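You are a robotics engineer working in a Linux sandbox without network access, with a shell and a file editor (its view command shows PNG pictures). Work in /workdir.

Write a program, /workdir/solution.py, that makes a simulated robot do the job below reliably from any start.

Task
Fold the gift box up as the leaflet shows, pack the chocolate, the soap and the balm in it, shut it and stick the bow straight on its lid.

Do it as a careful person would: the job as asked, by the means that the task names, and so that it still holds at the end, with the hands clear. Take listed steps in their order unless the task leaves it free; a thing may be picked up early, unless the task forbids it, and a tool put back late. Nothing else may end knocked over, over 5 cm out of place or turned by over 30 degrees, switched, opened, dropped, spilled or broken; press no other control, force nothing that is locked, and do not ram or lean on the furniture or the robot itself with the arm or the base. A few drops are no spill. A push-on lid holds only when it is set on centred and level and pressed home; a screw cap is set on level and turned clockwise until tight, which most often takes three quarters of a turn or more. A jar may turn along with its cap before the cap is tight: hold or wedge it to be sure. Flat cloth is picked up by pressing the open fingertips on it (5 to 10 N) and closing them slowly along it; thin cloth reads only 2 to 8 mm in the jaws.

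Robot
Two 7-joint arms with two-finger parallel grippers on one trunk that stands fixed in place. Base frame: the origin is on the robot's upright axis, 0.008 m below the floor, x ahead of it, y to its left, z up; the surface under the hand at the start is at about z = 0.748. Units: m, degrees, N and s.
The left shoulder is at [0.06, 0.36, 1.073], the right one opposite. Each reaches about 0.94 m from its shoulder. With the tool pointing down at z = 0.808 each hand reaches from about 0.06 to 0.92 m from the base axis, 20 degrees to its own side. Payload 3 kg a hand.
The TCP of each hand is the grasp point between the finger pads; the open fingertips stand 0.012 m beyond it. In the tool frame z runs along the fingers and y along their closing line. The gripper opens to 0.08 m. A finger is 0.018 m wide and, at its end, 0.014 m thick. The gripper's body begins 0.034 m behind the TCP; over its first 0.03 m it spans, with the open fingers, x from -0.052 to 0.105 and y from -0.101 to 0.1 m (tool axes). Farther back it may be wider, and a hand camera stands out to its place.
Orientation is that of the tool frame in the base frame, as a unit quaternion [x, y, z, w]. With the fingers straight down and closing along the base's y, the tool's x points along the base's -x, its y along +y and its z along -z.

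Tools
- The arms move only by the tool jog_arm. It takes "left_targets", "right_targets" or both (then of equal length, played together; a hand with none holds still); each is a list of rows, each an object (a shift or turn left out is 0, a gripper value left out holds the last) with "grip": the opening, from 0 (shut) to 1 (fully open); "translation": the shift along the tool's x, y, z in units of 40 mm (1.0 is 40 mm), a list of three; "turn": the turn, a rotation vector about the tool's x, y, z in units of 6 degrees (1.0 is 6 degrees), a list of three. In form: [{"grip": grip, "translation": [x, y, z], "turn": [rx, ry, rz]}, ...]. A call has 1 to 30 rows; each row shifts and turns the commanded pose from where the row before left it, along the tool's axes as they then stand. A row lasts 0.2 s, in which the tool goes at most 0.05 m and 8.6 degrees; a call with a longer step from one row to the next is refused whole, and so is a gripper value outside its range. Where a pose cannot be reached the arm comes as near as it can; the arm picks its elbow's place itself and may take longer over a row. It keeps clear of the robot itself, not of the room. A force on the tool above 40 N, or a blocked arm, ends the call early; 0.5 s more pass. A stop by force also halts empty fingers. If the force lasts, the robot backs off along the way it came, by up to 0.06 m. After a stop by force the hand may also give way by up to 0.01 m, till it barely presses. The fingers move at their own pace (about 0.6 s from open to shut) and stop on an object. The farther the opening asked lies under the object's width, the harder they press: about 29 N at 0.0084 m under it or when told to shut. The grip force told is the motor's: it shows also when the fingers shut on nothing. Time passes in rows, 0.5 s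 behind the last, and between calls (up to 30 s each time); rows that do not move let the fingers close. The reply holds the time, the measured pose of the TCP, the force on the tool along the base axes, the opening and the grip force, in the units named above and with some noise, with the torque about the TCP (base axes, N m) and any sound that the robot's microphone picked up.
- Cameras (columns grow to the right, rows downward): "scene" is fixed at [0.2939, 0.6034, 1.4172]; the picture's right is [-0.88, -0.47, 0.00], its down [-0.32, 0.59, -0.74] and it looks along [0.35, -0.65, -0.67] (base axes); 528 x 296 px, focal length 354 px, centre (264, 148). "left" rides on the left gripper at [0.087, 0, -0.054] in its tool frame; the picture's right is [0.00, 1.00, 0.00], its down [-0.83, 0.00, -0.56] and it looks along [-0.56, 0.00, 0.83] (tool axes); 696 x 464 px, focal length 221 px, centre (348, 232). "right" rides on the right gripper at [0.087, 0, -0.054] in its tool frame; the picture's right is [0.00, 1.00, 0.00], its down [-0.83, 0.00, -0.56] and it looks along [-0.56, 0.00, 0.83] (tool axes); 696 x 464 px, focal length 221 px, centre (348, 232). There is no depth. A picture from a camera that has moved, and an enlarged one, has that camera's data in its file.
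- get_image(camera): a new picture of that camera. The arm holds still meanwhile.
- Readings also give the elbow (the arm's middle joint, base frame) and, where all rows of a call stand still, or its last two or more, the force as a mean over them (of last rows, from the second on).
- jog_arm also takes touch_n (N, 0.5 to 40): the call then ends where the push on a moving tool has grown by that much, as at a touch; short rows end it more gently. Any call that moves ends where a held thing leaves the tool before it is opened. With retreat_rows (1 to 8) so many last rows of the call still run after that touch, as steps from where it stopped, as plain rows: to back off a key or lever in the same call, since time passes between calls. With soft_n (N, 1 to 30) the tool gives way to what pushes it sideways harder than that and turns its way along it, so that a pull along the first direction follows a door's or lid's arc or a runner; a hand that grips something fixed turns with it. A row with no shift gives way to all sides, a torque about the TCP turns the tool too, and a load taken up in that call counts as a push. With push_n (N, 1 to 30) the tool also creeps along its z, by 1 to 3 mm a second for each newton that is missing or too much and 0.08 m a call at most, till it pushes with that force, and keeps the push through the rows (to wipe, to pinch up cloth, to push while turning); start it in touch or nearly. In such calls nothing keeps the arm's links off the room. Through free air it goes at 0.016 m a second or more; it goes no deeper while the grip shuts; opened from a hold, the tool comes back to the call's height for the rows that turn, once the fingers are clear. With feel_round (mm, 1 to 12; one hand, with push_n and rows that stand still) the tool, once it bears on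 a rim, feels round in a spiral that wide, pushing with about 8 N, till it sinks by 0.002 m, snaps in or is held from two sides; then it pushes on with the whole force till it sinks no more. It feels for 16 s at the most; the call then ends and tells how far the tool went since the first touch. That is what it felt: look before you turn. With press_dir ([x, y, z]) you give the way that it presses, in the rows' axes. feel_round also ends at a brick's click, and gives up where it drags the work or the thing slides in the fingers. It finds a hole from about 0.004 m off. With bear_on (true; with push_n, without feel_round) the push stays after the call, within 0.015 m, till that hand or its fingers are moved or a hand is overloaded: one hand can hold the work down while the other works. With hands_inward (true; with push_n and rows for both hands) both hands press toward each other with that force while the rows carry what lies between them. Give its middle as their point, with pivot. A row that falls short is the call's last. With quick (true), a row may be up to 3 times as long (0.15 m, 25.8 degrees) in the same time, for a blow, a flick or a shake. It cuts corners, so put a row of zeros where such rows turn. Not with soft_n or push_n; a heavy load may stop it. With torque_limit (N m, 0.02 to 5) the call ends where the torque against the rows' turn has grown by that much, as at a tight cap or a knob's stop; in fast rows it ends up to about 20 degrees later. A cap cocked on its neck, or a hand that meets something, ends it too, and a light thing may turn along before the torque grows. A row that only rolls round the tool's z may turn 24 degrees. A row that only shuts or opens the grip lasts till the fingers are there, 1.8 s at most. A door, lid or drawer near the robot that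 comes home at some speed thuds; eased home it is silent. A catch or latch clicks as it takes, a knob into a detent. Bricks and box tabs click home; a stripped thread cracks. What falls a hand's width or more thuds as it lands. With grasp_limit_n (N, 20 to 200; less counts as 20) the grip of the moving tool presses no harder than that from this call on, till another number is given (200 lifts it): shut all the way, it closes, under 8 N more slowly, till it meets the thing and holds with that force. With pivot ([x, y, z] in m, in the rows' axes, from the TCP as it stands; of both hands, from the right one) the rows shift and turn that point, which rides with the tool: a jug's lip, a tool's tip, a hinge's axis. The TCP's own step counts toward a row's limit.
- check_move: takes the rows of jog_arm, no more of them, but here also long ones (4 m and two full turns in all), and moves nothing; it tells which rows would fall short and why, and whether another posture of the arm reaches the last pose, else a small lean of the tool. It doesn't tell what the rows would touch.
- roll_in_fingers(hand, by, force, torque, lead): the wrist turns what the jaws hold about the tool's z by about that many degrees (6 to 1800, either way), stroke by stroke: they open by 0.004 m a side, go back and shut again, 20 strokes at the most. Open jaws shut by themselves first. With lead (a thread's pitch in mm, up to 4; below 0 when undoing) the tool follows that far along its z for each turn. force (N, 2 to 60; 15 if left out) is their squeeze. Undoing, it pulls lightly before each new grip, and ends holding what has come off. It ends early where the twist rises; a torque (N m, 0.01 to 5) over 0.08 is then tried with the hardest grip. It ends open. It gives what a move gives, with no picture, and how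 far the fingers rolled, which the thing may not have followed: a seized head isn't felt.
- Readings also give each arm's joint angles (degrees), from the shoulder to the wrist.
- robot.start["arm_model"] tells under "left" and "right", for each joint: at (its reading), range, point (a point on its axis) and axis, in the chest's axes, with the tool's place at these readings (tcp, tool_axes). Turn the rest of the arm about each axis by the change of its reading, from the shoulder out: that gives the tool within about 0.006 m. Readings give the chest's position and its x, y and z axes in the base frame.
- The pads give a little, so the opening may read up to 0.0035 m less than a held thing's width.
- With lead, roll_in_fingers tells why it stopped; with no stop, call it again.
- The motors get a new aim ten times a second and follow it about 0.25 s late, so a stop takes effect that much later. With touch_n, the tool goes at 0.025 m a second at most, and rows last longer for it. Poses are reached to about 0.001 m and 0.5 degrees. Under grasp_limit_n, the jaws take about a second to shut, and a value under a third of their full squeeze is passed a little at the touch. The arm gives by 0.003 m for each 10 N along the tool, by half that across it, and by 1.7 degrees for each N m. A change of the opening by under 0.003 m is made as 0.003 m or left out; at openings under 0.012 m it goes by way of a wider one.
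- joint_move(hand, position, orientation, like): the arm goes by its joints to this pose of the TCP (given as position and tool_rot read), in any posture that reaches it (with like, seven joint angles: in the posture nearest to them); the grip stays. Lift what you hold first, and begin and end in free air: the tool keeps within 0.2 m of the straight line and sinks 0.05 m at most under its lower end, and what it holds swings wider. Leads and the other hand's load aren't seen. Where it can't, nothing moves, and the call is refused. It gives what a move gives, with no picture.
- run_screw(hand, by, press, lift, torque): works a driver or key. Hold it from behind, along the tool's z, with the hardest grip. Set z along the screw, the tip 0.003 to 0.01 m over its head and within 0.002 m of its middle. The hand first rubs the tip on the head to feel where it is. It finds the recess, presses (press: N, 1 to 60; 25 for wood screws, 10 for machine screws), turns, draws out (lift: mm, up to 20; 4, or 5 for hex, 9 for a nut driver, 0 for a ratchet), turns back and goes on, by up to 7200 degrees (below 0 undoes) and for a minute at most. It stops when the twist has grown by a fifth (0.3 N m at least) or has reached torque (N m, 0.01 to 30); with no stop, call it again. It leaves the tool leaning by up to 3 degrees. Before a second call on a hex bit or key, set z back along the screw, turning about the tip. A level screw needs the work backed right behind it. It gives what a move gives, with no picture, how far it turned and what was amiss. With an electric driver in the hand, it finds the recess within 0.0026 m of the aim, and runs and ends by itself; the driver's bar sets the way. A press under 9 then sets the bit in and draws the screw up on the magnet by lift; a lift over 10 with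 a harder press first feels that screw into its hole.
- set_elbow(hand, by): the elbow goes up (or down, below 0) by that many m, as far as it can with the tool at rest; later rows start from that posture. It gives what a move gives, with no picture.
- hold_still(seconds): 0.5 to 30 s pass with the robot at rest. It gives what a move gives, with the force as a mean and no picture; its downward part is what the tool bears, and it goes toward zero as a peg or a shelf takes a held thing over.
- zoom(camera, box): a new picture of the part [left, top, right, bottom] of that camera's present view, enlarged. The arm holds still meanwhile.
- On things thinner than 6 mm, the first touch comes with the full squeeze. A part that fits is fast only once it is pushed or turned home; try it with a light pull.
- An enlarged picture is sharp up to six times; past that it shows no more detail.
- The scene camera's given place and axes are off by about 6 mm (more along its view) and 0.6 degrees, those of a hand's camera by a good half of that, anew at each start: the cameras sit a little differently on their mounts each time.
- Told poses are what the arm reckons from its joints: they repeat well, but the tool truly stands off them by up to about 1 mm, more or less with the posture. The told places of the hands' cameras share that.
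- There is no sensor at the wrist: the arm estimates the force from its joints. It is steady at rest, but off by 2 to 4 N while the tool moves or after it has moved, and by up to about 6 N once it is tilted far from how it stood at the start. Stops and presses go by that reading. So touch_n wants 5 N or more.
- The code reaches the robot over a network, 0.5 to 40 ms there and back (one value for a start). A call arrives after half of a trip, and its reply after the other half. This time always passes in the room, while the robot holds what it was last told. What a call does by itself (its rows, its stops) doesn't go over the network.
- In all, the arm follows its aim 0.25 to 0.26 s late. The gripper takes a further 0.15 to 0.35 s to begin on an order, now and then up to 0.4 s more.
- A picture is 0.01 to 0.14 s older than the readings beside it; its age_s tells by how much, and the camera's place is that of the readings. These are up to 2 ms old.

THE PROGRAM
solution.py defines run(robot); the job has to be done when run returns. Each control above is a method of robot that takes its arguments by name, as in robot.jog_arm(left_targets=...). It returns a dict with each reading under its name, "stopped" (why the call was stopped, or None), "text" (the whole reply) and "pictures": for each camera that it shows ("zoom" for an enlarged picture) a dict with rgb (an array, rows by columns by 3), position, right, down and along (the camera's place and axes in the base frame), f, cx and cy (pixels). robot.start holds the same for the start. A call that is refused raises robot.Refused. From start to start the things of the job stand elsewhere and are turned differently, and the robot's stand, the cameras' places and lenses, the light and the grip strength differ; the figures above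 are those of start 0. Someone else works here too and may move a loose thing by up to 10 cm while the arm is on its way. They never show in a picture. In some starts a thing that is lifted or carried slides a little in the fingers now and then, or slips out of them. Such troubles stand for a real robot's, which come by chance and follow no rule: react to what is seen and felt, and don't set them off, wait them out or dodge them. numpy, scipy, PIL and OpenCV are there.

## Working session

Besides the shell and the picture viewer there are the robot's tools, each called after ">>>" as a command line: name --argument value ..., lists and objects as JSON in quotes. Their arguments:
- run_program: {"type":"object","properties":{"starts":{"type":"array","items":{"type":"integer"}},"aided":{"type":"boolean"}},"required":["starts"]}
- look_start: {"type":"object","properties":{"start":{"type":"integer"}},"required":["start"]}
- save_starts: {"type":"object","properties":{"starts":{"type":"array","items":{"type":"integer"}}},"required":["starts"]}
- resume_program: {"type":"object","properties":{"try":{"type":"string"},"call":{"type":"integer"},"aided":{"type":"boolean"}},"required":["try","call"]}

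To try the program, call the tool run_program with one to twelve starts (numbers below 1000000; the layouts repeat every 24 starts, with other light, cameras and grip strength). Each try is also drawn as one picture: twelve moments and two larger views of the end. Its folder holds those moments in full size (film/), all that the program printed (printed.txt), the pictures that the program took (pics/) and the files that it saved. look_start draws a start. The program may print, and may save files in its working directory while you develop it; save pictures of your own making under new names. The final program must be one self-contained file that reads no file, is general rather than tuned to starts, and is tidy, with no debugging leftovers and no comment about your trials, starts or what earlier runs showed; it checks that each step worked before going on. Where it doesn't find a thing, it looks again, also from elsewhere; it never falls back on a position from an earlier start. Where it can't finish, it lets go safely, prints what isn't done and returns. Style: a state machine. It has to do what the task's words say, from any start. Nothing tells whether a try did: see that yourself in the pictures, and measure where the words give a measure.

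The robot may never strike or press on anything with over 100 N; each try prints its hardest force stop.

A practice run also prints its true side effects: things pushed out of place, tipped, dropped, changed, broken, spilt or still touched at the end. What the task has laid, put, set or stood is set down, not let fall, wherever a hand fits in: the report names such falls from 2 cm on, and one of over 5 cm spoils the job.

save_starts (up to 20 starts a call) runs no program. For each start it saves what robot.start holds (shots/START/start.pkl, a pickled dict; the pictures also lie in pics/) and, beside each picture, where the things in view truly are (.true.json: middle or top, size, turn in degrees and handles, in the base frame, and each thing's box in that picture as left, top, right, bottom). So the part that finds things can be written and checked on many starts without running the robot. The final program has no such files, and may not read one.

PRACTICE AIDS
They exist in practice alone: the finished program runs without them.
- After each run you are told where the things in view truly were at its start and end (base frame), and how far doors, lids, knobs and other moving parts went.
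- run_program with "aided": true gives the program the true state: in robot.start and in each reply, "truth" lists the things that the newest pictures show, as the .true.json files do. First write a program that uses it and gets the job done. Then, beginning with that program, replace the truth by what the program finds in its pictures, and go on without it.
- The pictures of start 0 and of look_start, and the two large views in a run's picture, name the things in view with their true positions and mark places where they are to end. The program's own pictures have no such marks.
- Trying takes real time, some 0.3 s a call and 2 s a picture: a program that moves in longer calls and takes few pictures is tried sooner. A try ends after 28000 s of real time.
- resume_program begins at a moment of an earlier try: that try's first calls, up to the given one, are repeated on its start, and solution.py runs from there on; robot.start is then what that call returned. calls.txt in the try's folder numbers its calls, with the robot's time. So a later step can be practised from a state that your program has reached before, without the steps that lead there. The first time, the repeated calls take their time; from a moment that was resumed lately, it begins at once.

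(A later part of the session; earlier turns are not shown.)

```bash
cd /workdir && wc -l src/*.py solution.py && cat src/d_job.py
```

```text
   209 src/a_base.py
   424 src/b_eyes.py
   144 src/c_moves.py
   764 src/d_job.py
    78 src/dev.py
  1619 solution.py
  3238 total
# --------------------------------------------------------------------------------------- job

# period: the turn after which the jaws fit it again; grip: where they take it, along its v;
# shifts: how far beside that they may take it; place: its middle in the box's frame;
# lean: of the hand that takes it
Gift = namedtuple("Gift", "width period grip shifts place lean")
GIFTS = {
    "chocolate": Gift(42, 180, 0, (0, 8, -8, -16, -24), (-30.5, 4), 0),
    "soap": Gift(54, 180, 10, (0,), (23, -22), 0),
    "balm": Gift(46, 10, 0, (0,), (27, 27), 8),
    "bow": Gift(47, 10, 0, (0,), (20, 0), 0),
}
# overlap: how far the box is in the palm's way; gap: between the fingers and the other gifts
Grasp = namedtuple("Grasp", "cost frame opening overlap gap")
# How far the upright right hand can turn either way.
TWIST = (-40, 140)
SIDE_FOLDS = ("front ear", "back ear", "outer", "top", "inner")


class Job:
    """The states of the job. Each does one step, checks it and returns the next state."""

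    def __init__(self, robot):
        self.robot = robot
        self.arms = Arms(robot)
        self.eyes = Eyes(robot, self.arms)
        self.fallback = self.survey     # the state to go on from after a setback
        self.side = RIGHT               # the side wall in the making
        self.side_step = self.fold_ears
        self.held = None                # the box's frame as the hand on its front wall has it
        self.lifted = None              # the frame from which the blank was lifted
        self.taken = None               # the frame in which the gift in the hand was taken
        self.todo = list(GIFTS)

    # ------------------------------------------------------------------------------- helpers

    @property
    def box(self):
        return self.eyes.box

    def go(self, side, *poses, **options):
        return self.arms.move(self.box.of(side).path(*poses), **options)

    def both(self, *poses, **options):
        paths = self.box.of(LEFT).path(*poses) | self.box.of(RIGHT).path(*poses)
        return self.arms.move(paths, **options)

    def where(self, side):
        return self.box.of(side).local(self.arms.pose(side).p)

    def shift_to(self, side, where):
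        self.arms.move({side: [self.arms.aim[side]._replace(p=self.box.of(side).point(where))]})

    def prepare(self, side, posture, R, where=CLEAR):
        """Takes a hand well away from the box and there into another posture."""
        for detour in ((0, 0, 0), (40, 0, 70), (40, -70, 30)):
            self.shift_to(side, where + detour)
            try:
                return self.arms.swing(side, self.box.of(side).pose(Pose(where + detour, R)),
                                       POSTURES[posture, side])
            except self.robot.Refused:
                log("  refused", posture, detour)  #DEV
                if not self.held:
                    self.shift_to(-side, CLEAR + (50, 0, 30))
        raise Setback(f"the {HAND[side]} arm finds no way into its posture")

    def check_pinch(self, *sides):
        for side in sides:
            if not 0.8 < self.arms.width(side) < 3.5:
                raise Setback(f"the {HAND[side]} hand does not hold the card")

    def beside_board(self, depth, room, least_x):
        """A place for the box: depth behind the table's edge, room to the left of the board."""
        y = max(self.eyes.board_corners()[:, 1].max() + room, 40)
        edge = self.eyes.edge
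        x = edge.origin[0] + (y - edge.origin[1]) / np.tan(np.radians(edge.yaw))
        return Frame(vec(max(x + depth, least_x), y, self.box.origin[2]), min(y / 30, 6) - 90)

    # ----------------------------------------------------------------------------- the blank

    def survey(self):
        eyes = self.eyes
        views = [eyes.view(side) for side in HAND]
        for view in views:
            view.balance()
        eyes.overlay(views, [], ANYWHERE)
        around = Frame(self.box.origin * (0, 1, 1) + (540, -40, 0), -90)
        for R in (rot(Z, 50) @ UPRIGHT, rot(Z, -25) @ rot(X, 20) @ UPRIGHT):
            pose = Pose(vec(170, 0, 240), R, 80)
            self.arms.move(around.of(LEFT).path(pose) | around.path(pose))
            views += [eyes.view(side) for side in HAND]
        eyes.calibrate(views)
        eyes.find_furniture(views)
        for name in self.todo[:-1]:
            eyes.find_gift(views[2::2], name, eyes.board.origin, 130)
        self.fallback = self.find_blank
        return self.slide_blank

    def find_blank(self):
        self.both(Pose(vec(150, 0, 220), UPRIGHT))
        self.eyes.look(LEFT, RIGHT, folds={name: self.eyes.folds[name]
                                           for name in ("front", "back", "lid")})
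        depth = self.eyes.edge.local(self.box.point((62, -56, 0)))[1]
        return self.grip_front if 0 < depth < 26 else self.slide_blank

    def turn_blank(self):
        """The left hand turns the blank till the right hand can reach its corner."""
        dev_shape(self, off=1)  #DEV
        self.arms.move({RIGHT: [self.arms.aim[RIGHT].shifted(v=-200)]})
        way = [self.box.moved(-110, 60, yaw=-angle).moved(110, -60) for angle in range(0, 25, 4)]
        self.arms.move({LEFT: [self.box.pose(rake(height)) for height in (90, 6)]})
        self.arms.move({LEFT: [self.box.pose(rake(-5))]}, step=1.5)
        self.arms.move({LEFT: [at.pose(rake(-4)) for at in way]}, step=7, jolts=3)
        self.eyes.box = way[-1]
        self.arms.move({LEFT: [self.box.pose(rake(60).shifted(v=10))]})
        dev_state(self, "turned")  #DEV
        self.go(LEFT, Pose(vec(150, 0, 220), UPRIGHT))
        self.eyes.look(LEFT)
        return self.slide_blank

    def slide_blank(self):
        """Both hands draw the blank forward till its front wall overhangs the table's edge."""
        dev_shape(self, touch="rbe lbe ro lo rt lt ri li")  #DEV
        if np.linalg.norm(self.box.point(rake(0).p) - self.arms.shoulder(RIGHT)) > 870:
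            return self.turn_blank
        self.both(rake(90), rake(6))
        self.both(rake(-5), step=1.5)
        dev_state(self, "down")  #DEV
        dev_shape(self, off=1)  #DEV
        felt = np.mean([self.where(side)[2] for side in HAND]) - rake(-CARD / 2).p[2]
        felt *= not DRY  #DEV
        start, edge = self.box.moved(z=np.clip(felt, -2, 2)), self.eyes.edge
        along, _, height = edge.local(start.origin)
        goal = edge.moved(along, 66, height)
        goal = goal.moved(min(0, goal.local(self.eyes.board_corners())[:, 0].min() - 235))
        way = [start.toward(goal, share) for share in np.linspace(0, 1, 11)]
        self.arms.move({side: [at.of(side).pose(rake(-3)) for at in way] for side in HAND},
                       step=7, jolts=3)
        self.eyes.box = goal
        dev_state(self, "slid")  #DEV
        self.both(rake(60).shifted(v=10))
        return self.find_blank

    def grip_front(self):
        dev_shape(self, off=0, touch="f")  #DEV
        low = front_pinch(max(self.eyes.folds["front"], 15))
        self.prepare(RIGHT, "lid", lid_pinch(-19.5, 0).R)
        self.prepare(LEFT, "front", front_pinch(70).R, vec(-50, -40, 180))
        self.go(LEFT, front_pinch(40).backed(52).opened(50), low.backed(45).opened(50))
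        self.go(LEFT, low.opened(50), step=20)
        self.go(LEFT, low)
        dev_state(self, "low", "l")  #DEV
        self.check_pinch(LEFT)
        return self.fold_back if self.eyes.folds["back"] < 60 else self.fold_front

    def fold_back(self):
        """The left hand lifts the blank; the right one takes it by a wing and folds the back up."""
        def raised(frame, back, lid, lift, tilt):
            poses = {LEFT: front_pinch(15), RIGHT: lid_pinch(back, lid)}
            return {side: frame.of(side).pose(pose.tipped(tilt, -56).shifted(z=lift))
                    for side, pose in poses.items()}

        def carry(*stages, **options):
            self.arms.move({side: [stage[side] for stage in stages] for side in HAND}, **options)
            self.check_pinch(LEFT, RIGHT)

        dev_shape(self, off=1)  #DEV
        low, wing = front_pinch(15), lid_pinch(0, 0).tipped(-19.5, -56).shifted(z=220)
        self.lifted = home = self.box
        self.eyes.box = Frame(vec(560, 130, home.origin[2]), -90)
        self.go(RIGHT, wing.backed(130).shifted(z=50).opened(60))
        self.arms.move(home.of(LEFT).path(low.shifted(z=40), low.shifted(-20, 15, 100)), step=30)
        self.arms.move(self.box.of(LEFT).path(low.shifted(z=220))
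                       | self.box.path(wing.backed(70).opened(60)), step=30)
        self.check_pinch(LEFT)
        self.go(RIGHT, wing.opened(60), step=25)
        self.go(RIGHT, wing)
        dev_state(self, "wing", "r")  #DEV
        self.check_pinch(LEFT, RIGHT)
        halfway, self.eyes.box = self.box.toward(home, 0.5), home
        carry(raised(halfway, 15, 24, 135, -3), raised(home, 50, 28, 60, 0), turn=6)
        self.arms.wait(4)
        dev_state(self, "lid", "")  #DEV
        carry(*[raised(home, *stage) for stage in (
            (70, 20, 50, 0), (90, 12, 45, 0), (105, 8, 45, -2), (120, 6, 48, -6),
            (132, 4, 55, -10), (143, 3, 62, -14))], turn=6)
        self.eyes.folds.update(back=77, lid=88)
        self.arms.wait(12)
        dev_state(self, "b141")  #DEV
        carry(*[raised(home, *stage) for stage in (
            (125, 5, 52, -8), (110, 8, 45, -3), (95, 9, 40, 0), (84, 9, 35, 0))])
        wing = lid_pinch(84, 9).shifted(z=35).opened(70)
        away = Pose(CLEAR + X * 50, lid_pinch(60, 0).R, 70)
        self.go(RIGHT, wing)
        self.arms.move({RIGHT: [home.pose(wing.backed(70).shifted(z=20)),
                                self.beside_board(72, 250, 575).pose(away)]})
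        dev_state(self, "b", "")  #DEV
        self.go(LEFT, low, step=10)
        self.lifted = None
        return self.fold_front

    def fold_front(self):
        dev_shape(self, off=0, b=84, lid=9, f=90, touch="f rw")  #DEV
        self.go(LEFT, *[front_pinch(angle).shifted(z=-1) for angle in range(30, 91, 15)])
        self.eyes.box, self.eyes.folds["front"] = self.beside_board(72, 250, 575), 50
        dev_shape(self)  #DEV
        self.go(LEFT, front_pinch(90), step=15)
        self.arms.wait(2)
        dev_state(self, "f90", "l")  #DEV
        self.check_pinch(LEFT)
        dev_shape(self, f=52)  #DEV
        self.go(LEFT, *[front_pinch(angle) for angle in (75, 62, 51)])
        self.go(LEFT, front_pinch(51).opened(30))
        self.go(LEFT, front_pinch(51).backed(40).opened(30))
        dev_state(self, "f", "")  #DEV
        return self.hold_front

    # ------------------------------------------------------------------------ the side walls

    def hold_front(self):
        """One hand holds the front wall upright, so that the other can make its side wall."""
        self.fallback, holder, folds = self.hold_front, -self.side, self.eyes.folds
        moves = {holder: ("hold", front_hold(70).R, vec(40, -80, 190)),
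                 self.side: ("ears", ear_push(-1, 0).R)}
        for side in (LEFT, RIGHT):
            self.prepare(side, *moves[side])
        loose = ["front", "back", "lid"]
        loose += [(name, self.side) for name in SIDE_FOLDS if folds[name, self.side]]
        self.eyes.look(LEFT, RIGHT, folds={name: folds[name] for name in loose})
        # The hand leans forward as far as the wall does, or the lid over it.
        front = np.clip(self.eyes.folds["front"], 49, 90)
        angle = min(front, 180 - self.eyes.folds["lid"])
        hold = front_hold(angle)._replace(p=front_hold(front).p)
        self.go(holder, hold.backed(90).opened(30), hold.backed(25).opened(30))
        self.go(holder, hold.opened(30), step=10)
        self.go(holder, hold)
        dev_state(self, "pinch", HAND[holder][0])  #DEV
        self.check_pinch(holder)
        dev_shape(self, f=90)  #DEV
        self.held, self.eyes.folds["front"] = self.box.of(holder), 90
        self.go(holder, *[front_hold(angle + (90 - angle) * share).shifted(z=-3 * share)
                          for share in (1 / 3, 2 / 3, 1)])
        return self.side_step

    def fold_ears(self):
        side = self.side
        dev_side(self, "fe")  #DEV
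        self.go(side, ear_push(-1, 0, 50, 12).shifted(z=50), ear_push(-1, 0, 36, 10))
        dev_side(self, "fe", fe=138)  #DEV
        self.eyes.folds["front ear", side] = 80
        self.go(side, *[ear_push(-1, *stage) for stage in (
            (20, 31), (40, 27), (60, 25), (80, 28), (100, 36), (115, 38), (128, 30), (139, 30))])
        self.arms.wait(5)
        dev_state(self, "fe", HAND[side][0])  #DEV
        dev_side(self, "fe", fe=80)  #DEV
        self.go(side, *[ear_push(-1, angle, 30) for angle in (120, 100, 85, 75)],
                ear_push(-1, 90, 36, 60).shifted(z=15), ear_push(1, 30, 78, 0).shifted(z=20),
                ear_push(1, 0, 70, 20).shifted(z=20), ear_push(1, 0, 45, 16).shifted(z=12))
        dev_side(self, "be", be=138, b=87)  #DEV
        self.eyes.folds["back ear", side] = 84
        self.go(side, *[ear_push(1, *stage) for stage in (
            (0, 42), (20, 40), (40, 36), (60, 34), (80, 32), (100, 32))])
        self.go(side, ear_nip(100, 34, 0), ear_nip(102, 34, 36))
        self.go(side, ear_nip(88, 35, 40), ear_nip(74, 38, 38))
        for stage in ((68, 39, 28), (66, 39, 22), (66, 42, 19)):
            self.go(side, ear_nip(*stage))
        if np.linalg.norm(self.arms.pose(side).p - self.arms.aim[side].p) > 5:
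            raise Setback("the fingers did not get round the back ear")
        self.arms.wait(7)
        dev_state(self, "be", HAND[side][0])  #DEV
        dev_side(self, "be", be=80)  #DEV
        self.go(side, *[ear_nip(u, 36, 24) for u in (68, 74, 80, 86, 92, 98, 125)], SIDE_VIEW)
        dev_state(self, "ears", "")  #DEV
        return self.raise_side

    def raise_side(self):
        """The box is tipped, so that the fingertips get under its side flap and can raise it."""
        self.side_step, side = self.raise_side, self.side
        dev_shape(self, off=1)  #DEV
        tipped, under = front_hold().tipped(-21, 56), flap_lift(0, 118).shifted(z=24)
        self.arms.move(self.held.path(front_hold(), tipped, tipped)
                       | self.box.of(side).path(under.shifted(u=21, z=42), under.shifted(u=18),
                                                under))
        self.arms.move(self.held.path(front_hold().shifted(z=-3))
                       | self.box.of(side).path(flap_lift(20)), turn=4)
        dev_state(self, "scoop", "")  #DEV
        dev_side(self, "i t o", o=45, off=0)  #DEV
        self.check_pinch(-side)
        # Sliding down the flap toward the end keeps the box on the table.
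        self.go(side, *[flap_lift(angle, min(103, 123 - angle / 3)) for angle in range(30, 91, 10)])
        self.arms.wait(2)
        self.go(side, flap_lift(65, 93), flap_lift(40), flap_lift(30, 150), SIDE_VIEW)
< truncated lines 301-464 >
...          self.eyes.strictness = 1.0
        return self.fold_wings if self.todo == ["bow"] else self.seek_gift

    def seek_gift(self):
        """Looks for the next gift over its board, then on the table round about."""
        eyes, board = self.eyes, self.eyes.board.origin
        between = (board + self.box.point(X * 60)) / 2
        for spot in (board, between, board - X * 100, board - Y * 150):
            self.arms.move(self.box._replace(origin=spot).path(Pose(vec(0, -20, 190), UPRIGHT, 80)))
            views = [eyes.view(RIGHT)]
            seen = [name for name in self.todo if eyes.find_gift(views, name, spot, 160)
                    and (name == "bow" or not eyes.over_box(eyes.gifts[name].origin))]
            if self.todo[0] in seen:
                # A gift that is hemmed in waits till its neighbour is packed.
                free = [name for name in seen if self.grasp(name, self.box).gap > 0]
                self.todo.sort(key=lambda name: (name == "bow", name not in free))
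                return self.pick_gift
        if eyes.strictness < 0.75:
            raise Setback(f"the {self.todo[0]} is nowhere to be seen")
        eyes.strictness -= 0.1
        return self.inspect_lid if self.todo[0] == "bow" else self.inspect_box

    def make_room(self):
        """Takes the box by its side wall and slides it away from the next gift."""
        distance = self.grasp(self.todo[0], self.box).overlap + 10
        grip = astride(50, 0) if self.todo[0] != "bow" else astride(50, 0).shifted(u=17.5)
        free = grip.opened(36) if self.todo[0] != "bow" else grip.shifted(u=18)
        self.go(RIGHT, free.shifted(u=50, z=80), free.shifted(z=40))
        self.go(RIGHT, free, step=15)
        self.go(RIGHT, grip, step=3)
        self.eyes.box = self.box.moved(-distance)
        dev_shape(self)  #DEV
        self.go(RIGHT, grip, step=4)
        self.go(RIGHT, free)
        self.go(RIGHT, free.shifted(z=80))
        return self.inspect_box if self.todo[0] != "bow" else self.inspect_lid

    def pick_gift(self):
        name = self.todo[0]
        gift = GIFTS[name]
        R = rot(X, gift.lean) @ UPRIGHT
        _, last, _, overlap, _ = self.grasp(name, self.box)
        if overlap > 0 and not self.eyes.over_box(last.origin):
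            return self.make_room
        for height in (90, 190):
            self.arms.move(last.path(Pose(Z * height, R, 80)))
            if seen := self.eyes.find_gift([self.eyes.view(RIGHT)], name, last.origin, 110):
                break
        _, frame, wide, _, _ = self.grasp(name, self.box)
        if not seen or np.linalg.norm(frame.origin - last.origin) > 10:
            return self.seek_gift
        self.arms.move(frame.path(Pose(Z * 90, R, wide), Pose(Z * 40, R, wide)))
        touched = self.arms.move(frame.path(Pose(Z * 17, R, wide)), touch_n=8, step=3)
        height = frame.local(self.arms.pose(RIGHT).p)[2] + touched
        if height > 23:
            raise Setback(f"the fingers met something beside the {name}")
        self.arms.move(frame.path(Pose(Z * height, R)), grasp_limit_n=20)
        dev_state(self, name, "r")  #DEV
        self.check_held(name)
        self.taken = frame
        self.arms.move(frame.path(Pose(Z * 90, R)))
        self.check_held(name)
        return self.lay_bow if name == "bow" else self.pack_gift

    def pack_gift(self):
        name = self.todo[0]
        gift = GIFTS[name]
        offset = self.taken.local(self.eyes.gifts[name].origin)
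        u, v = gift.place - offset[:2]
        low = Pose(vec(u, v, 29 + gift.lean / 4), rot(X, gift.lean) @ UPRIGHT)
        above = low._replace(p=vec(u, min(v, -10), 95))
        self.go(RIGHT, above._replace(p=vec(200, -10, 95)), above, step=30)
        self.check_held(name)
        dev_look(self, RIGHT)  #DEV
        self.go(RIGHT, low.shifted(z=26), low, step=5, touch_n=10, jolts=1)
        dev_state(self, "down", "r")  #DEV
        if self.where(RIGHT)[2] > 58:
            raise Setback(f"the {name} caught on the box's rim")
        self.taken, width = None, self.arms.width(RIGHT) + 5
        self.arms.move({RIGHT: [self.arms.aim[RIGHT].opened(width)]}, jolts=2)
        self.go(RIGHT, low.shifted(z=26).opened(width), above.opened(width), grasp_limit_n=200)
        dev_thing(self, name)  #DEV
        return self.inspect_box

    # ------------------------------------------------------------------------------- the lid

    def fold_wings(self):
        self.fallback = self.fold_wings
        dev_shape(self, touch="lw rw lid")  #DEV
        for side in HAND:
            self.prepare(side, "wing", wing_pinch(60, 0).R)
        loose = ["lid", ("wing", LEFT), ("wing", RIGHT)]
        self.eyes.look(LEFT, RIGHT, folds={name: self.eyes.folds[name] for name in loose})
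        lid = self.eyes.folds["lid"]
        pinch = {side: self.box.of(side).pose(wing_pinch(lid, self.eyes.folds["wing", side]))
                 for side in HAND}
        self.arms.move({side: [pinch[side].backed(60).opened(60)] for side in HAND})
        self.arms.move({side: [pinch[side].opened(60)] for side in HAND}, step=30)
        self.arms.move({side: [pinch[side]] for side in HAND})
        dev_state(self, "pinch")  #DEV
        self.check_pinch(LEFT, RIGHT)
        dev_shape(self, lid=-37)  #DEV
        self.both(wing_pinch(50, 10))
        for side, rest in ((RIGHT, 35), (LEFT, 52)):
            dev_shape(self, **{HAND[side][0] + "w": 100})  #DEV
            self.eyes.folds["wing", side] = 52
            self.go(side, *[wing_pinch(50, angle) for angle in np.linspace(25, 100, 6)])
            self.arms.wait(4)
            dev_state(self, "fold", HAND[side][0])  #DEV
            self.check_pinch(LEFT, RIGHT)
            dev_shape(self, **{HAND[side][0] + "w": 50})  #DEV
            self.go(side, *[wing_pinch(50, angle) for angle in np.linspace(85, rest, 4)])
        dev_shape(self, lid=-19)  #DEV
        rest, self.eyes.folds["lid"] = wing_pinch(68, 52), 68
        self.both(rest)
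        self.both(rest.opened(30))
        self.both(rest.backed(50).opened(30), Pose(vec(240, 20, 200), leaning(45), 30))
        dev_state(self, "off", "")  #DEV
        return self.insert_wings

    def insert_wings(self):
        """Both hands hold the wings in and lower the lid till they are caught in the box."""
        self.fallback = self.insert_wings
        dev_shape(self, touch="lw rw lid tuck", lw=52, rw=52)  #DEV
        for side in HAND:
            self.prepare(side, "nip", wing_nip(66, 0).R)
        self.eyes.look(LEFT, RIGHT, folds={"lid": self.eyes.folds["lid"]})
        lid = self.eyes.folds["lid"]
        if lid > 122:
            return self.shut_lid
        self.both(wing_nip(lid, 180, 0, 8), wing_nip(lid, 128, 20, 8))
        dev_shape(self, lw=104, rw=104)  #DEV
        self.both(wing_nip(lid, 100, gap=8), wing_nip(lid, 77, gap=8), step=8)
        self.both(wing_nip(lid, 69), step=8)
        dev_state(self, "in")  #DEV
        dev_look(self, LEFT, RIGHT)  #DEV
        dev_shape(self, off=1)  #DEV
        for shares in np.linspace(1 / 9, 1, 9).reshape(3, 3):
            self.both(*[wing_nip(lid + (140 - lid) * share, 69) for share in shares], step=10)
            dev_state(self, "roll")  #DEV
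            dev_look(self, LEFT, RIGHT)  #DEV
        dev_shape(self, off=0, lid=53, lw=88, rw=88)  #DEV
        self.eyes.folds.update({"lid": 138, ("wing", LEFT): 88, ("wing", RIGHT): 88})
        self.both(wing_nip(140, 97), step=6)
        dev_shape(self, lid=75)  #DEV
        self.both(wing_nip(150, 97), wing_nip(162, 97), step=10)
        self.arms.wait(6)
        dev_state(self, "down")  #DEV
        dev_shape(self, off=1)  #DEV
        self.both(*[wing_nip(angle, 97) for angle in (150, 138, 122)], step=10)
        self.both(wing_nip(118, 170))
        dev_state(self, "off", "")  #DEV
        dev_shape(self, off=0, lid=50)  #DEV
        return self.shut_lid

    def shut_lid(self):
        """The left hand props the box; the right one tucks the flap in and presses the lid home."""
        dev_shape(self, touch="b tuck lid")  #DEV
        self.prepare(LEFT, "prop", back_prop().R)
        self.prepare(RIGHT, "cup", lid_press(180).R)
        self.eyes.look(LEFT, RIGHT, folds={"lid": self.eyes.folds["lid"], "tuck": 60})
        lid = self.eyes.folds["lid"]
        if lid < 122:
            raise Setback("the lid sprang open")
        self.go(LEFT, back_prop().shifted(150, 30, 110), back_prop().shifted(40, 30, 10),
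                back_prop(70))
        self.go(LEFT, back_prop(), step=5)
        cup = tuck_cup(lid, 57, 36, 76)
        self.go(RIGHT, cup.shifted(150, -60, 60), cup.shifted(z=40))
        for stage in ((lid, 57, 36, 76), (lid + 1, 75, 36, 76), (lid + 2, 95, 36, 76),
                      (lid + 3, 113, 36, 60), (max(lid + 4, 144), 113, 35), (151, 113, 32),
                      (158, 110, 28)):
            dev_shape(self, lid=stage[0] - 87, tuck=stage[1])  #DEV
            self.go(RIGHT, tuck_cup(*stage), step=12)
        dev_state(self, "cup", "r")  #DEV
        self.go(RIGHT, lid_press(158), step=10)
        for angle in (168, 176, 180, 182):
            dev_shape(self, lid=angle - 87, tuck=90)  #DEV
            touched = self.go(RIGHT, lid_press(angle), touch_n=12)
            dev_state(self, f"p{angle}", "r")  #DEV
            if touched:
                break
        self.arms.wait(6)
        short = self.where(RIGHT)[2] - lid_press(180).p[2]
        self.go(RIGHT, lid_press(angle - 10), step=4)
        self.go(RIGHT, lid_press(172).shifted(z=90), lid_press(172).shifted(u=220, z=90))
        self.go(LEFT, back_prop(90), back_prop(90).shifted(150, 0, 110))
        dev_state(self, "off", "")  #DEV
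        self.go(LEFT, Pose(vec(260, -40, 120), back_prop().R, 80))
        flaps = {"tuck": 90, ("wing", LEFT): 88, ("wing", RIGHT): 88}
        self.eyes.look(LEFT, RIGHT, folds={"lid": 180} | flaps)
        if short > 4 or self.eyes.folds["lid"] < 170 or min(map(self.eyes.folds.get, flaps)) < 72:
            raise Setback("the lid is not shut")
        self.eyes.folds.update({"lid": 180} | flaps)
        return self.begin_bow

    # ------------------------------------------------------------------------------- the bow

    def begin_bow(self):
        self.fallback = self.begin_bow
        self.shift_to(LEFT, CLEAR)
        self.prepare(RIGHT, "upright", UPRIGHT)
        return self.inspect_lid

    def find_bow(self):
        """The bow's frame if it is on the lid."""
        self.go(RIGHT, OVERVIEW)
        return self.eyes.find_gift(self.eyes.look(LEFT, RIGHT), "bow", self.box.origin, 60)

    def in_place(self, bow, distance, angle):
        offset = self.box.local(bow.origin)[:2] - GIFTS["bow"].place
        return np.linalg.norm(offset) < distance and abs(wrap(bow.yaw - self.box.yaw)) < angle

    def inspect_lid(self):
        if not (bow := self.find_bow()):
            return self.seek_gift
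        return self.press_bow if self.in_place(bow, 4, 8) else self.pick_gift

    def lay_bow(self):
        turn = rot(Z, self.taken.yaw - self.eyes.gifts["bow"].yaw)
        place = Pose(vec(*GIFTS["bow"].place, 0), turn @ UPRIGHT)
        above = place.shifted(z=110)
        self.go(RIGHT, above._replace(R=UPRIGHT), above, place.shifted(z=88), step=30)
        self.check_held("bow")
        self.go(RIGHT, place.shifted(z=72), touch_n=6, step=2.5)
        dev_state(self, "touch", "r")  #DEV
        self.taken = None
        self.arms.move({RIGHT: [self.arms.aim[RIGHT].opened(65)]})
        self.go(RIGHT, above.opened(65), grasp_limit_n=200)
        dev_thing(self, "bow")  #DEV
        return self.inspect_lid

    def press_bow(self):
        """Shut fingers press the bow onto the lid."""
        place = Pose(vec(*GIFTS["bow"].place, 0), UPRIGHT)
        self.go(RIGHT, place.shifted(z=130), place.shifted(z=105))
        idle = self.arms.force(RIGHT)
        self.go(RIGHT, place.shifted(z=84), step=2.5, jolts=1)
        self.arms.wait(4)
        push = (self.arms.force(RIGHT) - idle)[2]
        dev_state(self, "press", "r")  #DEV
        push += 20 * DRY  #DEV
        self.go(RIGHT, place.shifted(z=105), step=5)
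        bow = self.find_bow()
        if push < 8 or not bow or not self.in_place(bow, 6, 12):
            raise Setback("the bow was not pressed on in its place")
        self.shift_to(RIGHT, CLEAR)
        return None

    # ------------------------------------------------------------------------------ setbacks

    def let_go(self):
        """Sets down what the hands hold, opens them and draws them clear of the box."""
        taken, lifted = self.taken, self.lifted
        self.taken = self.lifted = self.held = None
        self.arms.resume()
        if taken and self.holds(self.todo[0]):
            self.shift_to(RIGHT, self.where(RIGHT) * (1, 1, 0) + Z * 110)
            down = Pose(Z * 17, rot(X, GIFTS[self.todo[0]].lean) @ UPRIGHT)
            self.arms.move(taken.path(down.shifted(z=90), down.shifted(z=20)), step=30)
            self.arms.move(taken.path(down), touch_n=8, step=3)
        if lifted:
            self.eyes.box = lifted
            self.withdraw(RIGHT)
            self.go(LEFT, front_pinch(15).shifted(z=50), front_pinch(15), step=20)
        for side in sorted(HAND, key=lambda side: 0.8 < self.arms.width(side) < 3.5):
            self.withdraw(side)
        return self.fallback

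    def withdraw(self, side):
        hand = self.arms.aim[side].opened(self.arms.width(side) + 12)
        self.arms.move({side: [hand]}, grasp_limit_n=200, jolts=1)
        if np.linalg.norm(self.where(side) - CLEAR) > 100:
            self.arms.move({side: [hand.backed(60)]}, step=15, jolts=1)
            self.shift_to(side, self.where(side) * (1, 1, 0) + Z * CLEAR[2])
            self.shift_to(side, CLEAR)

    def undone(self):
        """What is left of the job, in words."""
        steps = ["fold the box", *[f"pack the {name}" for name in self.todo[:-1]],
                 "shut the lid", "stick the bow on"]
        if self.fallback == self.begin_bow:
            return steps[-1]
        folded = self.fallback in (self.begin_packing, self.fold_wings, self.insert_wings)
        return ", ".join(steps[folded:])


def run(robot):
    job = Job(robot)
    state, visits, setbacks, beaten = job.survey, Counter(), Counter(), False
    state = dev_begin(job, state)  #DEV
    while state:
        dev_enter(job, state)  #DEV
        step = state.__name__, job.side, len(job.todo)
        visits[step] += 1
        try:
            following = state()
        except (Setback, robot.Refused) as setback:
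            log("SETBACK", setback)  #DEV
            dev_setback(job)  #DEV
            print(f"{state.__name__}: {setback}")
            setbacks[step] += 1
            following = job.let_go
        if beaten:
            print("Not done:", job.undone())
            return
        beaten = following and (setbacks[step] > 3 or visits[step] > 12)
        state = job.let_go if beaten else following
    dev_end(job)  #DEV
```

```bash
cd /workdir && cat src/a_base.py
```

```text
"""Folds a gift box from its flat blank, packs three gifts, shuts it and sticks a bow on it.

Lengths are in millimetres and angles in degrees. The box's frame sits in the middle of its
floor: u to the right, v to the back (toward the lid) and z up. Hand poses are written for the
right hand in that frame; the left hand takes them in the mirrored frame.
"""
from collections import Counter, defaultdict, namedtuple

import cv2
import numpy as np
from scipy import ndimage
from scipy.spatial.transform import Rotation

RIGHT, LEFT = 1, -1
HAND = {RIGHT: "right", LEFT: "left"}
X, Y, Z = np.eye(3)


class Setback(Exception):
    """A step did not come out as it should."""


# ---------------------------------------------------------------------------------- geometry

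def vec(*values):
    return np.array(values, float)


def unit(v):
    return v / np.linalg.norm(v, axis=-1, keepdims=True)


def rot(axis, angle):
    return cv2.Rodrigues(unit(axis) * np.radians(angle))[0]


def wrap(angle, period=360):
    return (angle + period / 2) % period - period / 2


def slope(angle):
    """The direction that rises by this angle from v, over the top toward the front."""
    return rot(X, angle) @ Y


def axes(z, x):
    """Tool axes with the fingers along z and the camera on the side of x."""
    z = unit(z)
    x = unit(x - z * (x @ z))
    return np.column_stack([x, np.cross(z, x), z])


class Pose(namedtuple("Pose", "p R width", defaults=[0])):
    """Place of the TCP, tool axes and jaw opening."""

    def opened(self, width):
        return self._replace(width=width)

    def shifted(self, u=0, v=0, z=0):
        return self._replace(p=self.p + (u, v, z))

    def backed(self, distance):
        return self._replace(p=self.p - self.R[:, 2] * distance)

    def tipped(self, angle, v):
        """Turned about the line along u that lies on the table at v."""
        turn = rot(X, angle)
        return Pose(turn @ (self.p - Y * v) + Y * v, turn @ self.R, self.width)


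def touching(point, R, spot, width=0):
    """The pose that brings a spot of the hand (tool axes) to a point."""
    return Pose(vec(*point) - R @ spot, R, width)


class Frame(namedtuple("Frame", "origin yaw side", defaults=[RIGHT])):
    """An upright frame in the robot's base frame; u is mirrored for the left hand."""

    def of(self, side):
        return self._replace(side=side)

    def point(self, p):
        return self.origin + (np.asarray(p) * (self.side, 1, 1)) @ rot(Z, self.yaw).T

    def local(self, p):
        return (p - self.origin) @ rot(Z, self.yaw) * (self.side, 1, 1)

    def moved(self, u=0, v=0, z=0, yaw=0):
        return Frame(self.point((u, v, z)), self.yaw + yaw, self.side)

    def toward(self, other, share):
        return Frame(self.origin + (other.origin - self.origin) * share,
                     self.yaw + wrap(other.yaw - self.yaw) * share, self.side)

    def pose(self, pose):
        R = np.diag([self.side, 1, 1]) @ pose.R @ np.diag([1, self.side, 1])
        return Pose(self.point(pose.p), rot(Z, self.yaw) @ R, pose.width)

    def path(self, *poses):
        """The way of this frame's hand through the poses, as Arms.move takes it."""
        return {self.side: [self.pose(pose) for pose in poses]}


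# -------------------------------------------------------------------------------------- arms

class Arms:
    """Moves the hands through poses in the base frame and keeps the newest readings."""

    def __init__(self, robot):
        self.robot = robot
        self.reading = robot.start
        self.clicks = 0
        self.aim = {side: self.pose(side) for side in HAND}

    def note(self, reading):
        self.reading = reading
        dev_reading(reading)  #DEV
        for line in reading["text"].splitlines():
            if line.startswith("heard"):
                self.clicks += line.count("click")

    def pose(self, side):
        R = Rotation.from_quat(self.reading[HAND[side] + "_tool_rot"]).as_matrix()
        return Pose(vec(*self.reading[HAND[side] + "_position"]) * 1000, R, self.width(side))

    def width(self, side):
        return self.reading[HAND[side] + "_width"] * 1000

    def force(self, side):
        return vec(*self.reading[HAND[side] + "_force"])

    def elbow(self, side):
        return vec(*self.reading[HAND[side] + "_elbow"]) * 1000

    def shoulder(self, side):
        joint = self.robot.start["arm_model"][HAND[side]]["point"][1]
        return (vec(*self.robot.start["chest position"]) + joint) * 1000

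    def wait(self, seconds):
        self.note(self.robot.hold_still(seconds=seconds))

    def swing(self, side, pose, posture):
        """Goes to the pose by the joints, into the posture nearest to the given one."""
        self.note(self.robot.joint_move(
            hand=HAND[side], position=(pose.p / 1000).tolist(),
            orientation=Rotation.from_matrix(pose.R).as_quat().tolist(), like=list(posture)))
        self.aim[side] = pose.opened(self.aim[side].width)
        if self.reading["stopped"]:
            self.resume()
            raise Setback(self.reading["stopped"])

    def resume(self):
        """After a stop the rows go on from where the hands are."""
        self.aim = {side: self.pose(side).opened(self.aim[side].width) for side in HAND}

    def move(self, paths, step=45, turn=8.4, jolts=0, **options):
        """Takes the hands through their poses in step. True if a touch ended the move.

        It goes on after as many stops by force as there are jolts to be expected.
        """
        rows = self.divide(paths, step, turn)
        while rows:
            now, rows = rows[:30], rows[30:]
            targets = {HAND[side] + "_targets": [self.row(side, row[side]) for row in now]
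                       for side in paths}
            self.note(self.robot.jog_arm(**targets, **options))
            reason = self.reading["stopped"]
            if not reason and "out of reach" in self.reading["text"]:
                reason = "a pose is out of reach"
            if not reason:
                continue
            self.resume()
            jolts -= "passed its limit" in reason
            if "left the tool" in reason or ("passed its limit" in reason and jolts >= 0):
                rest = now[int(reason.split()[3]) - 1:] + rows
                rows = self.divide({side: [row[side] for row in rest] for side in paths},
                                   step, turn)
            elif "as much as was asked" in reason:
                return True
            else:
                raise Setback(reason.split(" (the readings")[0].split(";")[0])
        return False

    def divide(self, paths, step, turn):
        """Cuts the paths into rows no longer than step and turn."""
        rows, here = [], self.aim
        for goals in zip(*paths.values()):
            goals = dict(zip(paths, goals))
            shift = {side: goal.p - here[side].p for side, goal in goals.items()}
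            twist = {side: Rotation.from_matrix(here[side].R.T @ goal.R).as_rotvec()
                     for side, goal in goals.items()}
            count = 1 + int(0.9999 * max(
                max(np.linalg.norm(shift[side]) / step,
                    np.degrees(np.linalg.norm(twist[side])) / turn) for side in goals))
            for share in np.arange(1, count + 1) / count:
                rows.append({side: Pose(here[side].p + shift[side] * share,
                                        here[side].R @ cv2.Rodrigues(twist[side] * share)[0],
                                        goal.width) for side, goal in goals.items()})
            here = goals
        return rows

    def row(self, side, pose):
        last, self.aim[side] = self.aim[side], pose
        twist = Rotation.from_matrix(last.R.T @ pose.R).as_rotvec()
        return {"translation": (last.R.T @ (pose.p - last.p) / 40).tolist(),
                "turn": (np.degrees(twist) / 6).tolist(),
                "grip": float(np.clip(pose.width / 80, 0, 1))}
```

```bash
cd /workdir && sed -n 296,468p src/d_job.py
```

```text
        return self.right_back

    def right_back(self):
        """Pushes the back wall upright by the lid's wing, or the side wall would jam on its ear."""
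        side = self.side
        if self.eyes.folds["outer", side] < 28:
            return self.raise_side
        dev_side(self, "w i t o")  #DEV
        if side == RIGHT and self.eyes.folds["top", side] < 45:
            behind = Pose(vec(120, 125, 130), rot(Y, 75) @ INWARD)
            self.go(side, behind.shifted(95, -85), behind.shifted(u=45), behind)
            self.go(side, behind.shifted(v=-65), step=20)
            self.arms.wait(3)
            self.go(side, behind.shifted(v=-25), step=10)
            self.go(side, behind.shifted(45, -25, 5))
            dev_state(self, "back", "")  #DEV
        return self.lock_side

    def lock_side(self):
        """Rolls the side flap over the ears and presses it down till its tabs click home."""
        side, clicks = self.side, self.arms.clicks + 2
        self.go(side, Pose(vec(230, 0, 130), leaning(25), 56))
        dev_side(self, "fe be i t o", o=90, t=45, i=45)  #DEV
        self.go(side, *[flap_push(*stage) for stage in (
            (205, 60), (170, 60), (145, 82), (115, 96), (85, 98), (60, 92), (45, 80))])
        self.eyes.folds.update({(name, side): 90 for name in SIDE_FOLDS})
        self.go(side, flap_roll(90, 32, 25, 56), flap_roll(90, 32, 25, 48),
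                flap_roll(90, 32, 25), flap_roll(105, 32, 20))
        dev_state(self, "105", HAND[side][0])  #DEV
        for stage in ((120, 33, 15), (135, 35, 11), (150, 39, 6)):
            self.go(side, flap_roll(*stage))
        for depth in (24, 22, 21, 20, 20):
            if self.arms.clicks < clicks and self.squeeze_side():
                # With the jaws eased, the palm presses the inner wall down.
                for pose in (astride(30, 9), astride(depth, 9), astride(depth, 0), astride(29, 0)):
                    self.go(side, pose, step=1.5, jolts=2)
                    dev_state(self, "seat", HAND[side][0])  #DEV
        self.go(side, astride(29, 20), jolts=2)
        self.go(side, astride(32, 40), astride(100, 40))
        if side == RIGHT and self.arms.clicks >= clicks:
            # The hand bends the lid back, or its wing would stand in the other side flap's way.
            self.go(side, astride(100, 40).shifted(v=48), step=15)
            dev_state(self, "bend", "")  #DEV
            self.eyes.folds["lid"] = 84
            dev_shape(self, lid=-4)  #DEV
        self.go(side, astride(100, 40), Pose(vec(200, -30, 170), leaning(15), 40))
        dev_state(self, "done", "")  #DEV
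        dev_side(self, "", o=90, t=90, i=90, fe=90, be=90)  #DEV
        if self.arms.clicks < clicks:
            raise Setback("the side wall's tabs did not click home")
        self.eyes.folds["back"] = 88 if side == RIGHT else 90
        if side == LEFT:
            return self.fold_tuck
        self.side, self.side_step = LEFT, self.fold_ears
        self.go(RIGHT, Pose(CLEAR + X * 60, leaning(15)))
        self.put_down(self.beside_board(80, 115, 570))
        return self.hold_front

    def squeeze_side(self):
        """Squeezes the inner wall against the outer one. True if they have come together."""
        side = self.side
        self.go(side, flap_roll(160, 43, 2))
        self.go(side, astride(30, 0), jolts=2)
        for _ in range(3):
            if self.arms.width(side) > 7.5:
                self.arms.wait(1.5)
        dev_state(self, "shut", HAND[side][0])  #DEV
        return self.arms.width(side) <= 7.5

    def put_down(self, goal):
        """The hand on the front wall takes the box to a new place and lets go."""
        dev_shape(self, off=1)  #DEV
        holder, lifted = self.held.side, front_hold().shifted(z=3)
        self.go(holder, lifted)
        self.eyes.box = goal
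        self.go(holder, lifted, front_hold(), step=25)
        dev_shape(self, off=0)  #DEV
        self.held = None
        self.go(holder, front_hold().opened(40))
        self.go(holder, front_hold().backed(90).opened(40))

    def fold_tuck(self):
        """Creases the tuck flap and bends the lid back, out of the way of the packing."""
        self.side_step = self.fold_tuck
        dev_shape(self, touch="f tuck")  #DEV
        self.go(LEFT, Pose(CLEAR, leaning(35), 70))
        self.eyes.look(LEFT, folds={name: self.eyes.folds[name] for name in ("lid", "tuck")},
                       held=True)
        self.prepare(LEFT, "tuck", tuck_pinch(87, 0).R)
        lid, tuck = self.eyes.folds["lid"], self.eyes.folds["tuck"]
        pinch = tuck_pinch(lid, tuck)
        above = pinch.backed(55).opened(70)
        self.go(LEFT, above.shifted(u=150), above)
        self.go(LEFT, pinch.opened(70), step=30)
        self.go(LEFT, pinch)
        dev_state(self, "pinch", "l")  #DEV
        self.check_pinch(LEFT, RIGHT)
        dev_shape(self, lid=-50, tuck=108)  #DEV
        self.eyes.folds.update(lid=61, tuck=60)
        self.go(LEFT, *[tuck_pinch(lid + (35 - lid) * share, tuck + (108 - tuck) * share)
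                        for share in np.linspace(0, 1, 9)])
        self.arms.wait(4)
        dev_state(self, "fold", "l")  #DEV
        self.check_pinch(LEFT, RIGHT)
        dev_shape(self, lid=-30, tuck=61)  #DEV
        rest = tuck_pinch(58, 60)
        self.go(LEFT, tuck_pinch(43, 92), tuck_pinch(51, 76), rest)
        self.go(LEFT, rest.opened(60))
        away = rest.backed(54).opened(60)
        self.go(LEFT, away, away.shifted(u=260))
        dev_state(self, "off", "")  #DEV
        self.fallback = self.begin_packing
        place = self.beside_board(80, 160, 570)
        overlap = max([-8] + [self.grasp(name, place).overlap for name in self.eyes.gifts])
        self.put_down(place.moved(-overlap - 8))
        return self.begin_packing

    # ----------------------------------------------------------------------------- the gifts

    def grasp(self, name, box):
        """The best way to take a gift, with the box at this place."""
        gift, gifts = GIFTS[name], self.eyes.gifts
        palm = np.vstack([grid(np.linspace(-104, 104, 9), (-32, 32), [0]), Y * -110, Y * 54])
        others = vec(*[point for other in self.todo if other != name and other in gifts
                       for point in gifts[other].point(LOOKS[other].rim @ (X, Y))]).reshape(-1, 3)
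        options = []
        for turn, shift, play in grid(range(0, 360, gift.period), gift.shifts, (10, 6, 3)):
            frame = gifts[name].moved(v=gift.grip, yaw=turn).moved(v=shift)
            twist = wrap(frame.yaw + 90)
            if not TWIST[0] <= twist <= TWIST[1]:
                continue
            u, v, _ = box.local(frame.point(palm)).T
            overlap = np.max(np.where((v > -62) & (v < 170), np.where(v < 55, 92, 138) - u, -99))
            u, v, _ = abs(frame.local(others)).T
            gap = np.min(np.maximum(u - gift.width / 2 - play - 15, v - 9), initial=99)
            cost = max(overlap, 0) + 20 * max(4 - gap, 0) + abs(twist) / 20 + abs(shift) / 5 - play
            if name == "bow":
                # To lay the bow straight, the hand has to stand to the box as it does to the bow.
                cost += abs(wrap(turn)) / 10 + 20 * max(abs(wrap(turn - np.mean(TWIST))) - 80, 0)
            options.append(Grasp(cost, frame, gift.width + 2 * play, overlap, gap))
        return min(options, key=lambda option: option.cost)

    def holds(self, name):
        return abs(self.arms.width(RIGHT) - GIFTS[name].width + 1) < 4

    def check_held(self, name):
        if not self.holds(name):
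            raise Setback(f"the {name} is not in the hand")

    def begin_packing(self):
        self.shift_to(LEFT, CLEAR)
        self.prepare(RIGHT, "upright", UPRIGHT)
        return self.inspect_box

    def inspect_box(self):
        """Sees whether the gift whose turn it is lies in the box."""
        self.go(RIGHT, OVERVIEW)
        views = self.eyes.look(LEFT, RIGHT, folds={"lid": 61})
        if self.eyes.find_gift(views[1:], self.todo[0], self.box.origin, 60):
            del self.todo[0]
            self.eyes.strictness = 1.0
        return self.fold_wings if self.todo == ["bow"] else self.seek_gift

    def seek_gift(self):
        """Looks for the next gift over its board, then on the table round about."""
        eyes, board = self.eyes, self.eyes.board.origin
        between = (board + self.box.point(X * 60)) / 2
        for spot in (board, between, board - X * 100, board - Y * 150):
            self.arms.move(self.box._replace(origin=spot).path(Pose(vec(0, -20, 190), UPRIGHT, 80)))
            views = [eyes.view(RIGHT)]
            seen = [name for name in self.todo if eyes.find_gift(views, name, spot, 160)
                    and (name == "bow" or not eyes.over_box(eyes.gifts[name].origin))]
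            if self.todo[0] in seen:
```

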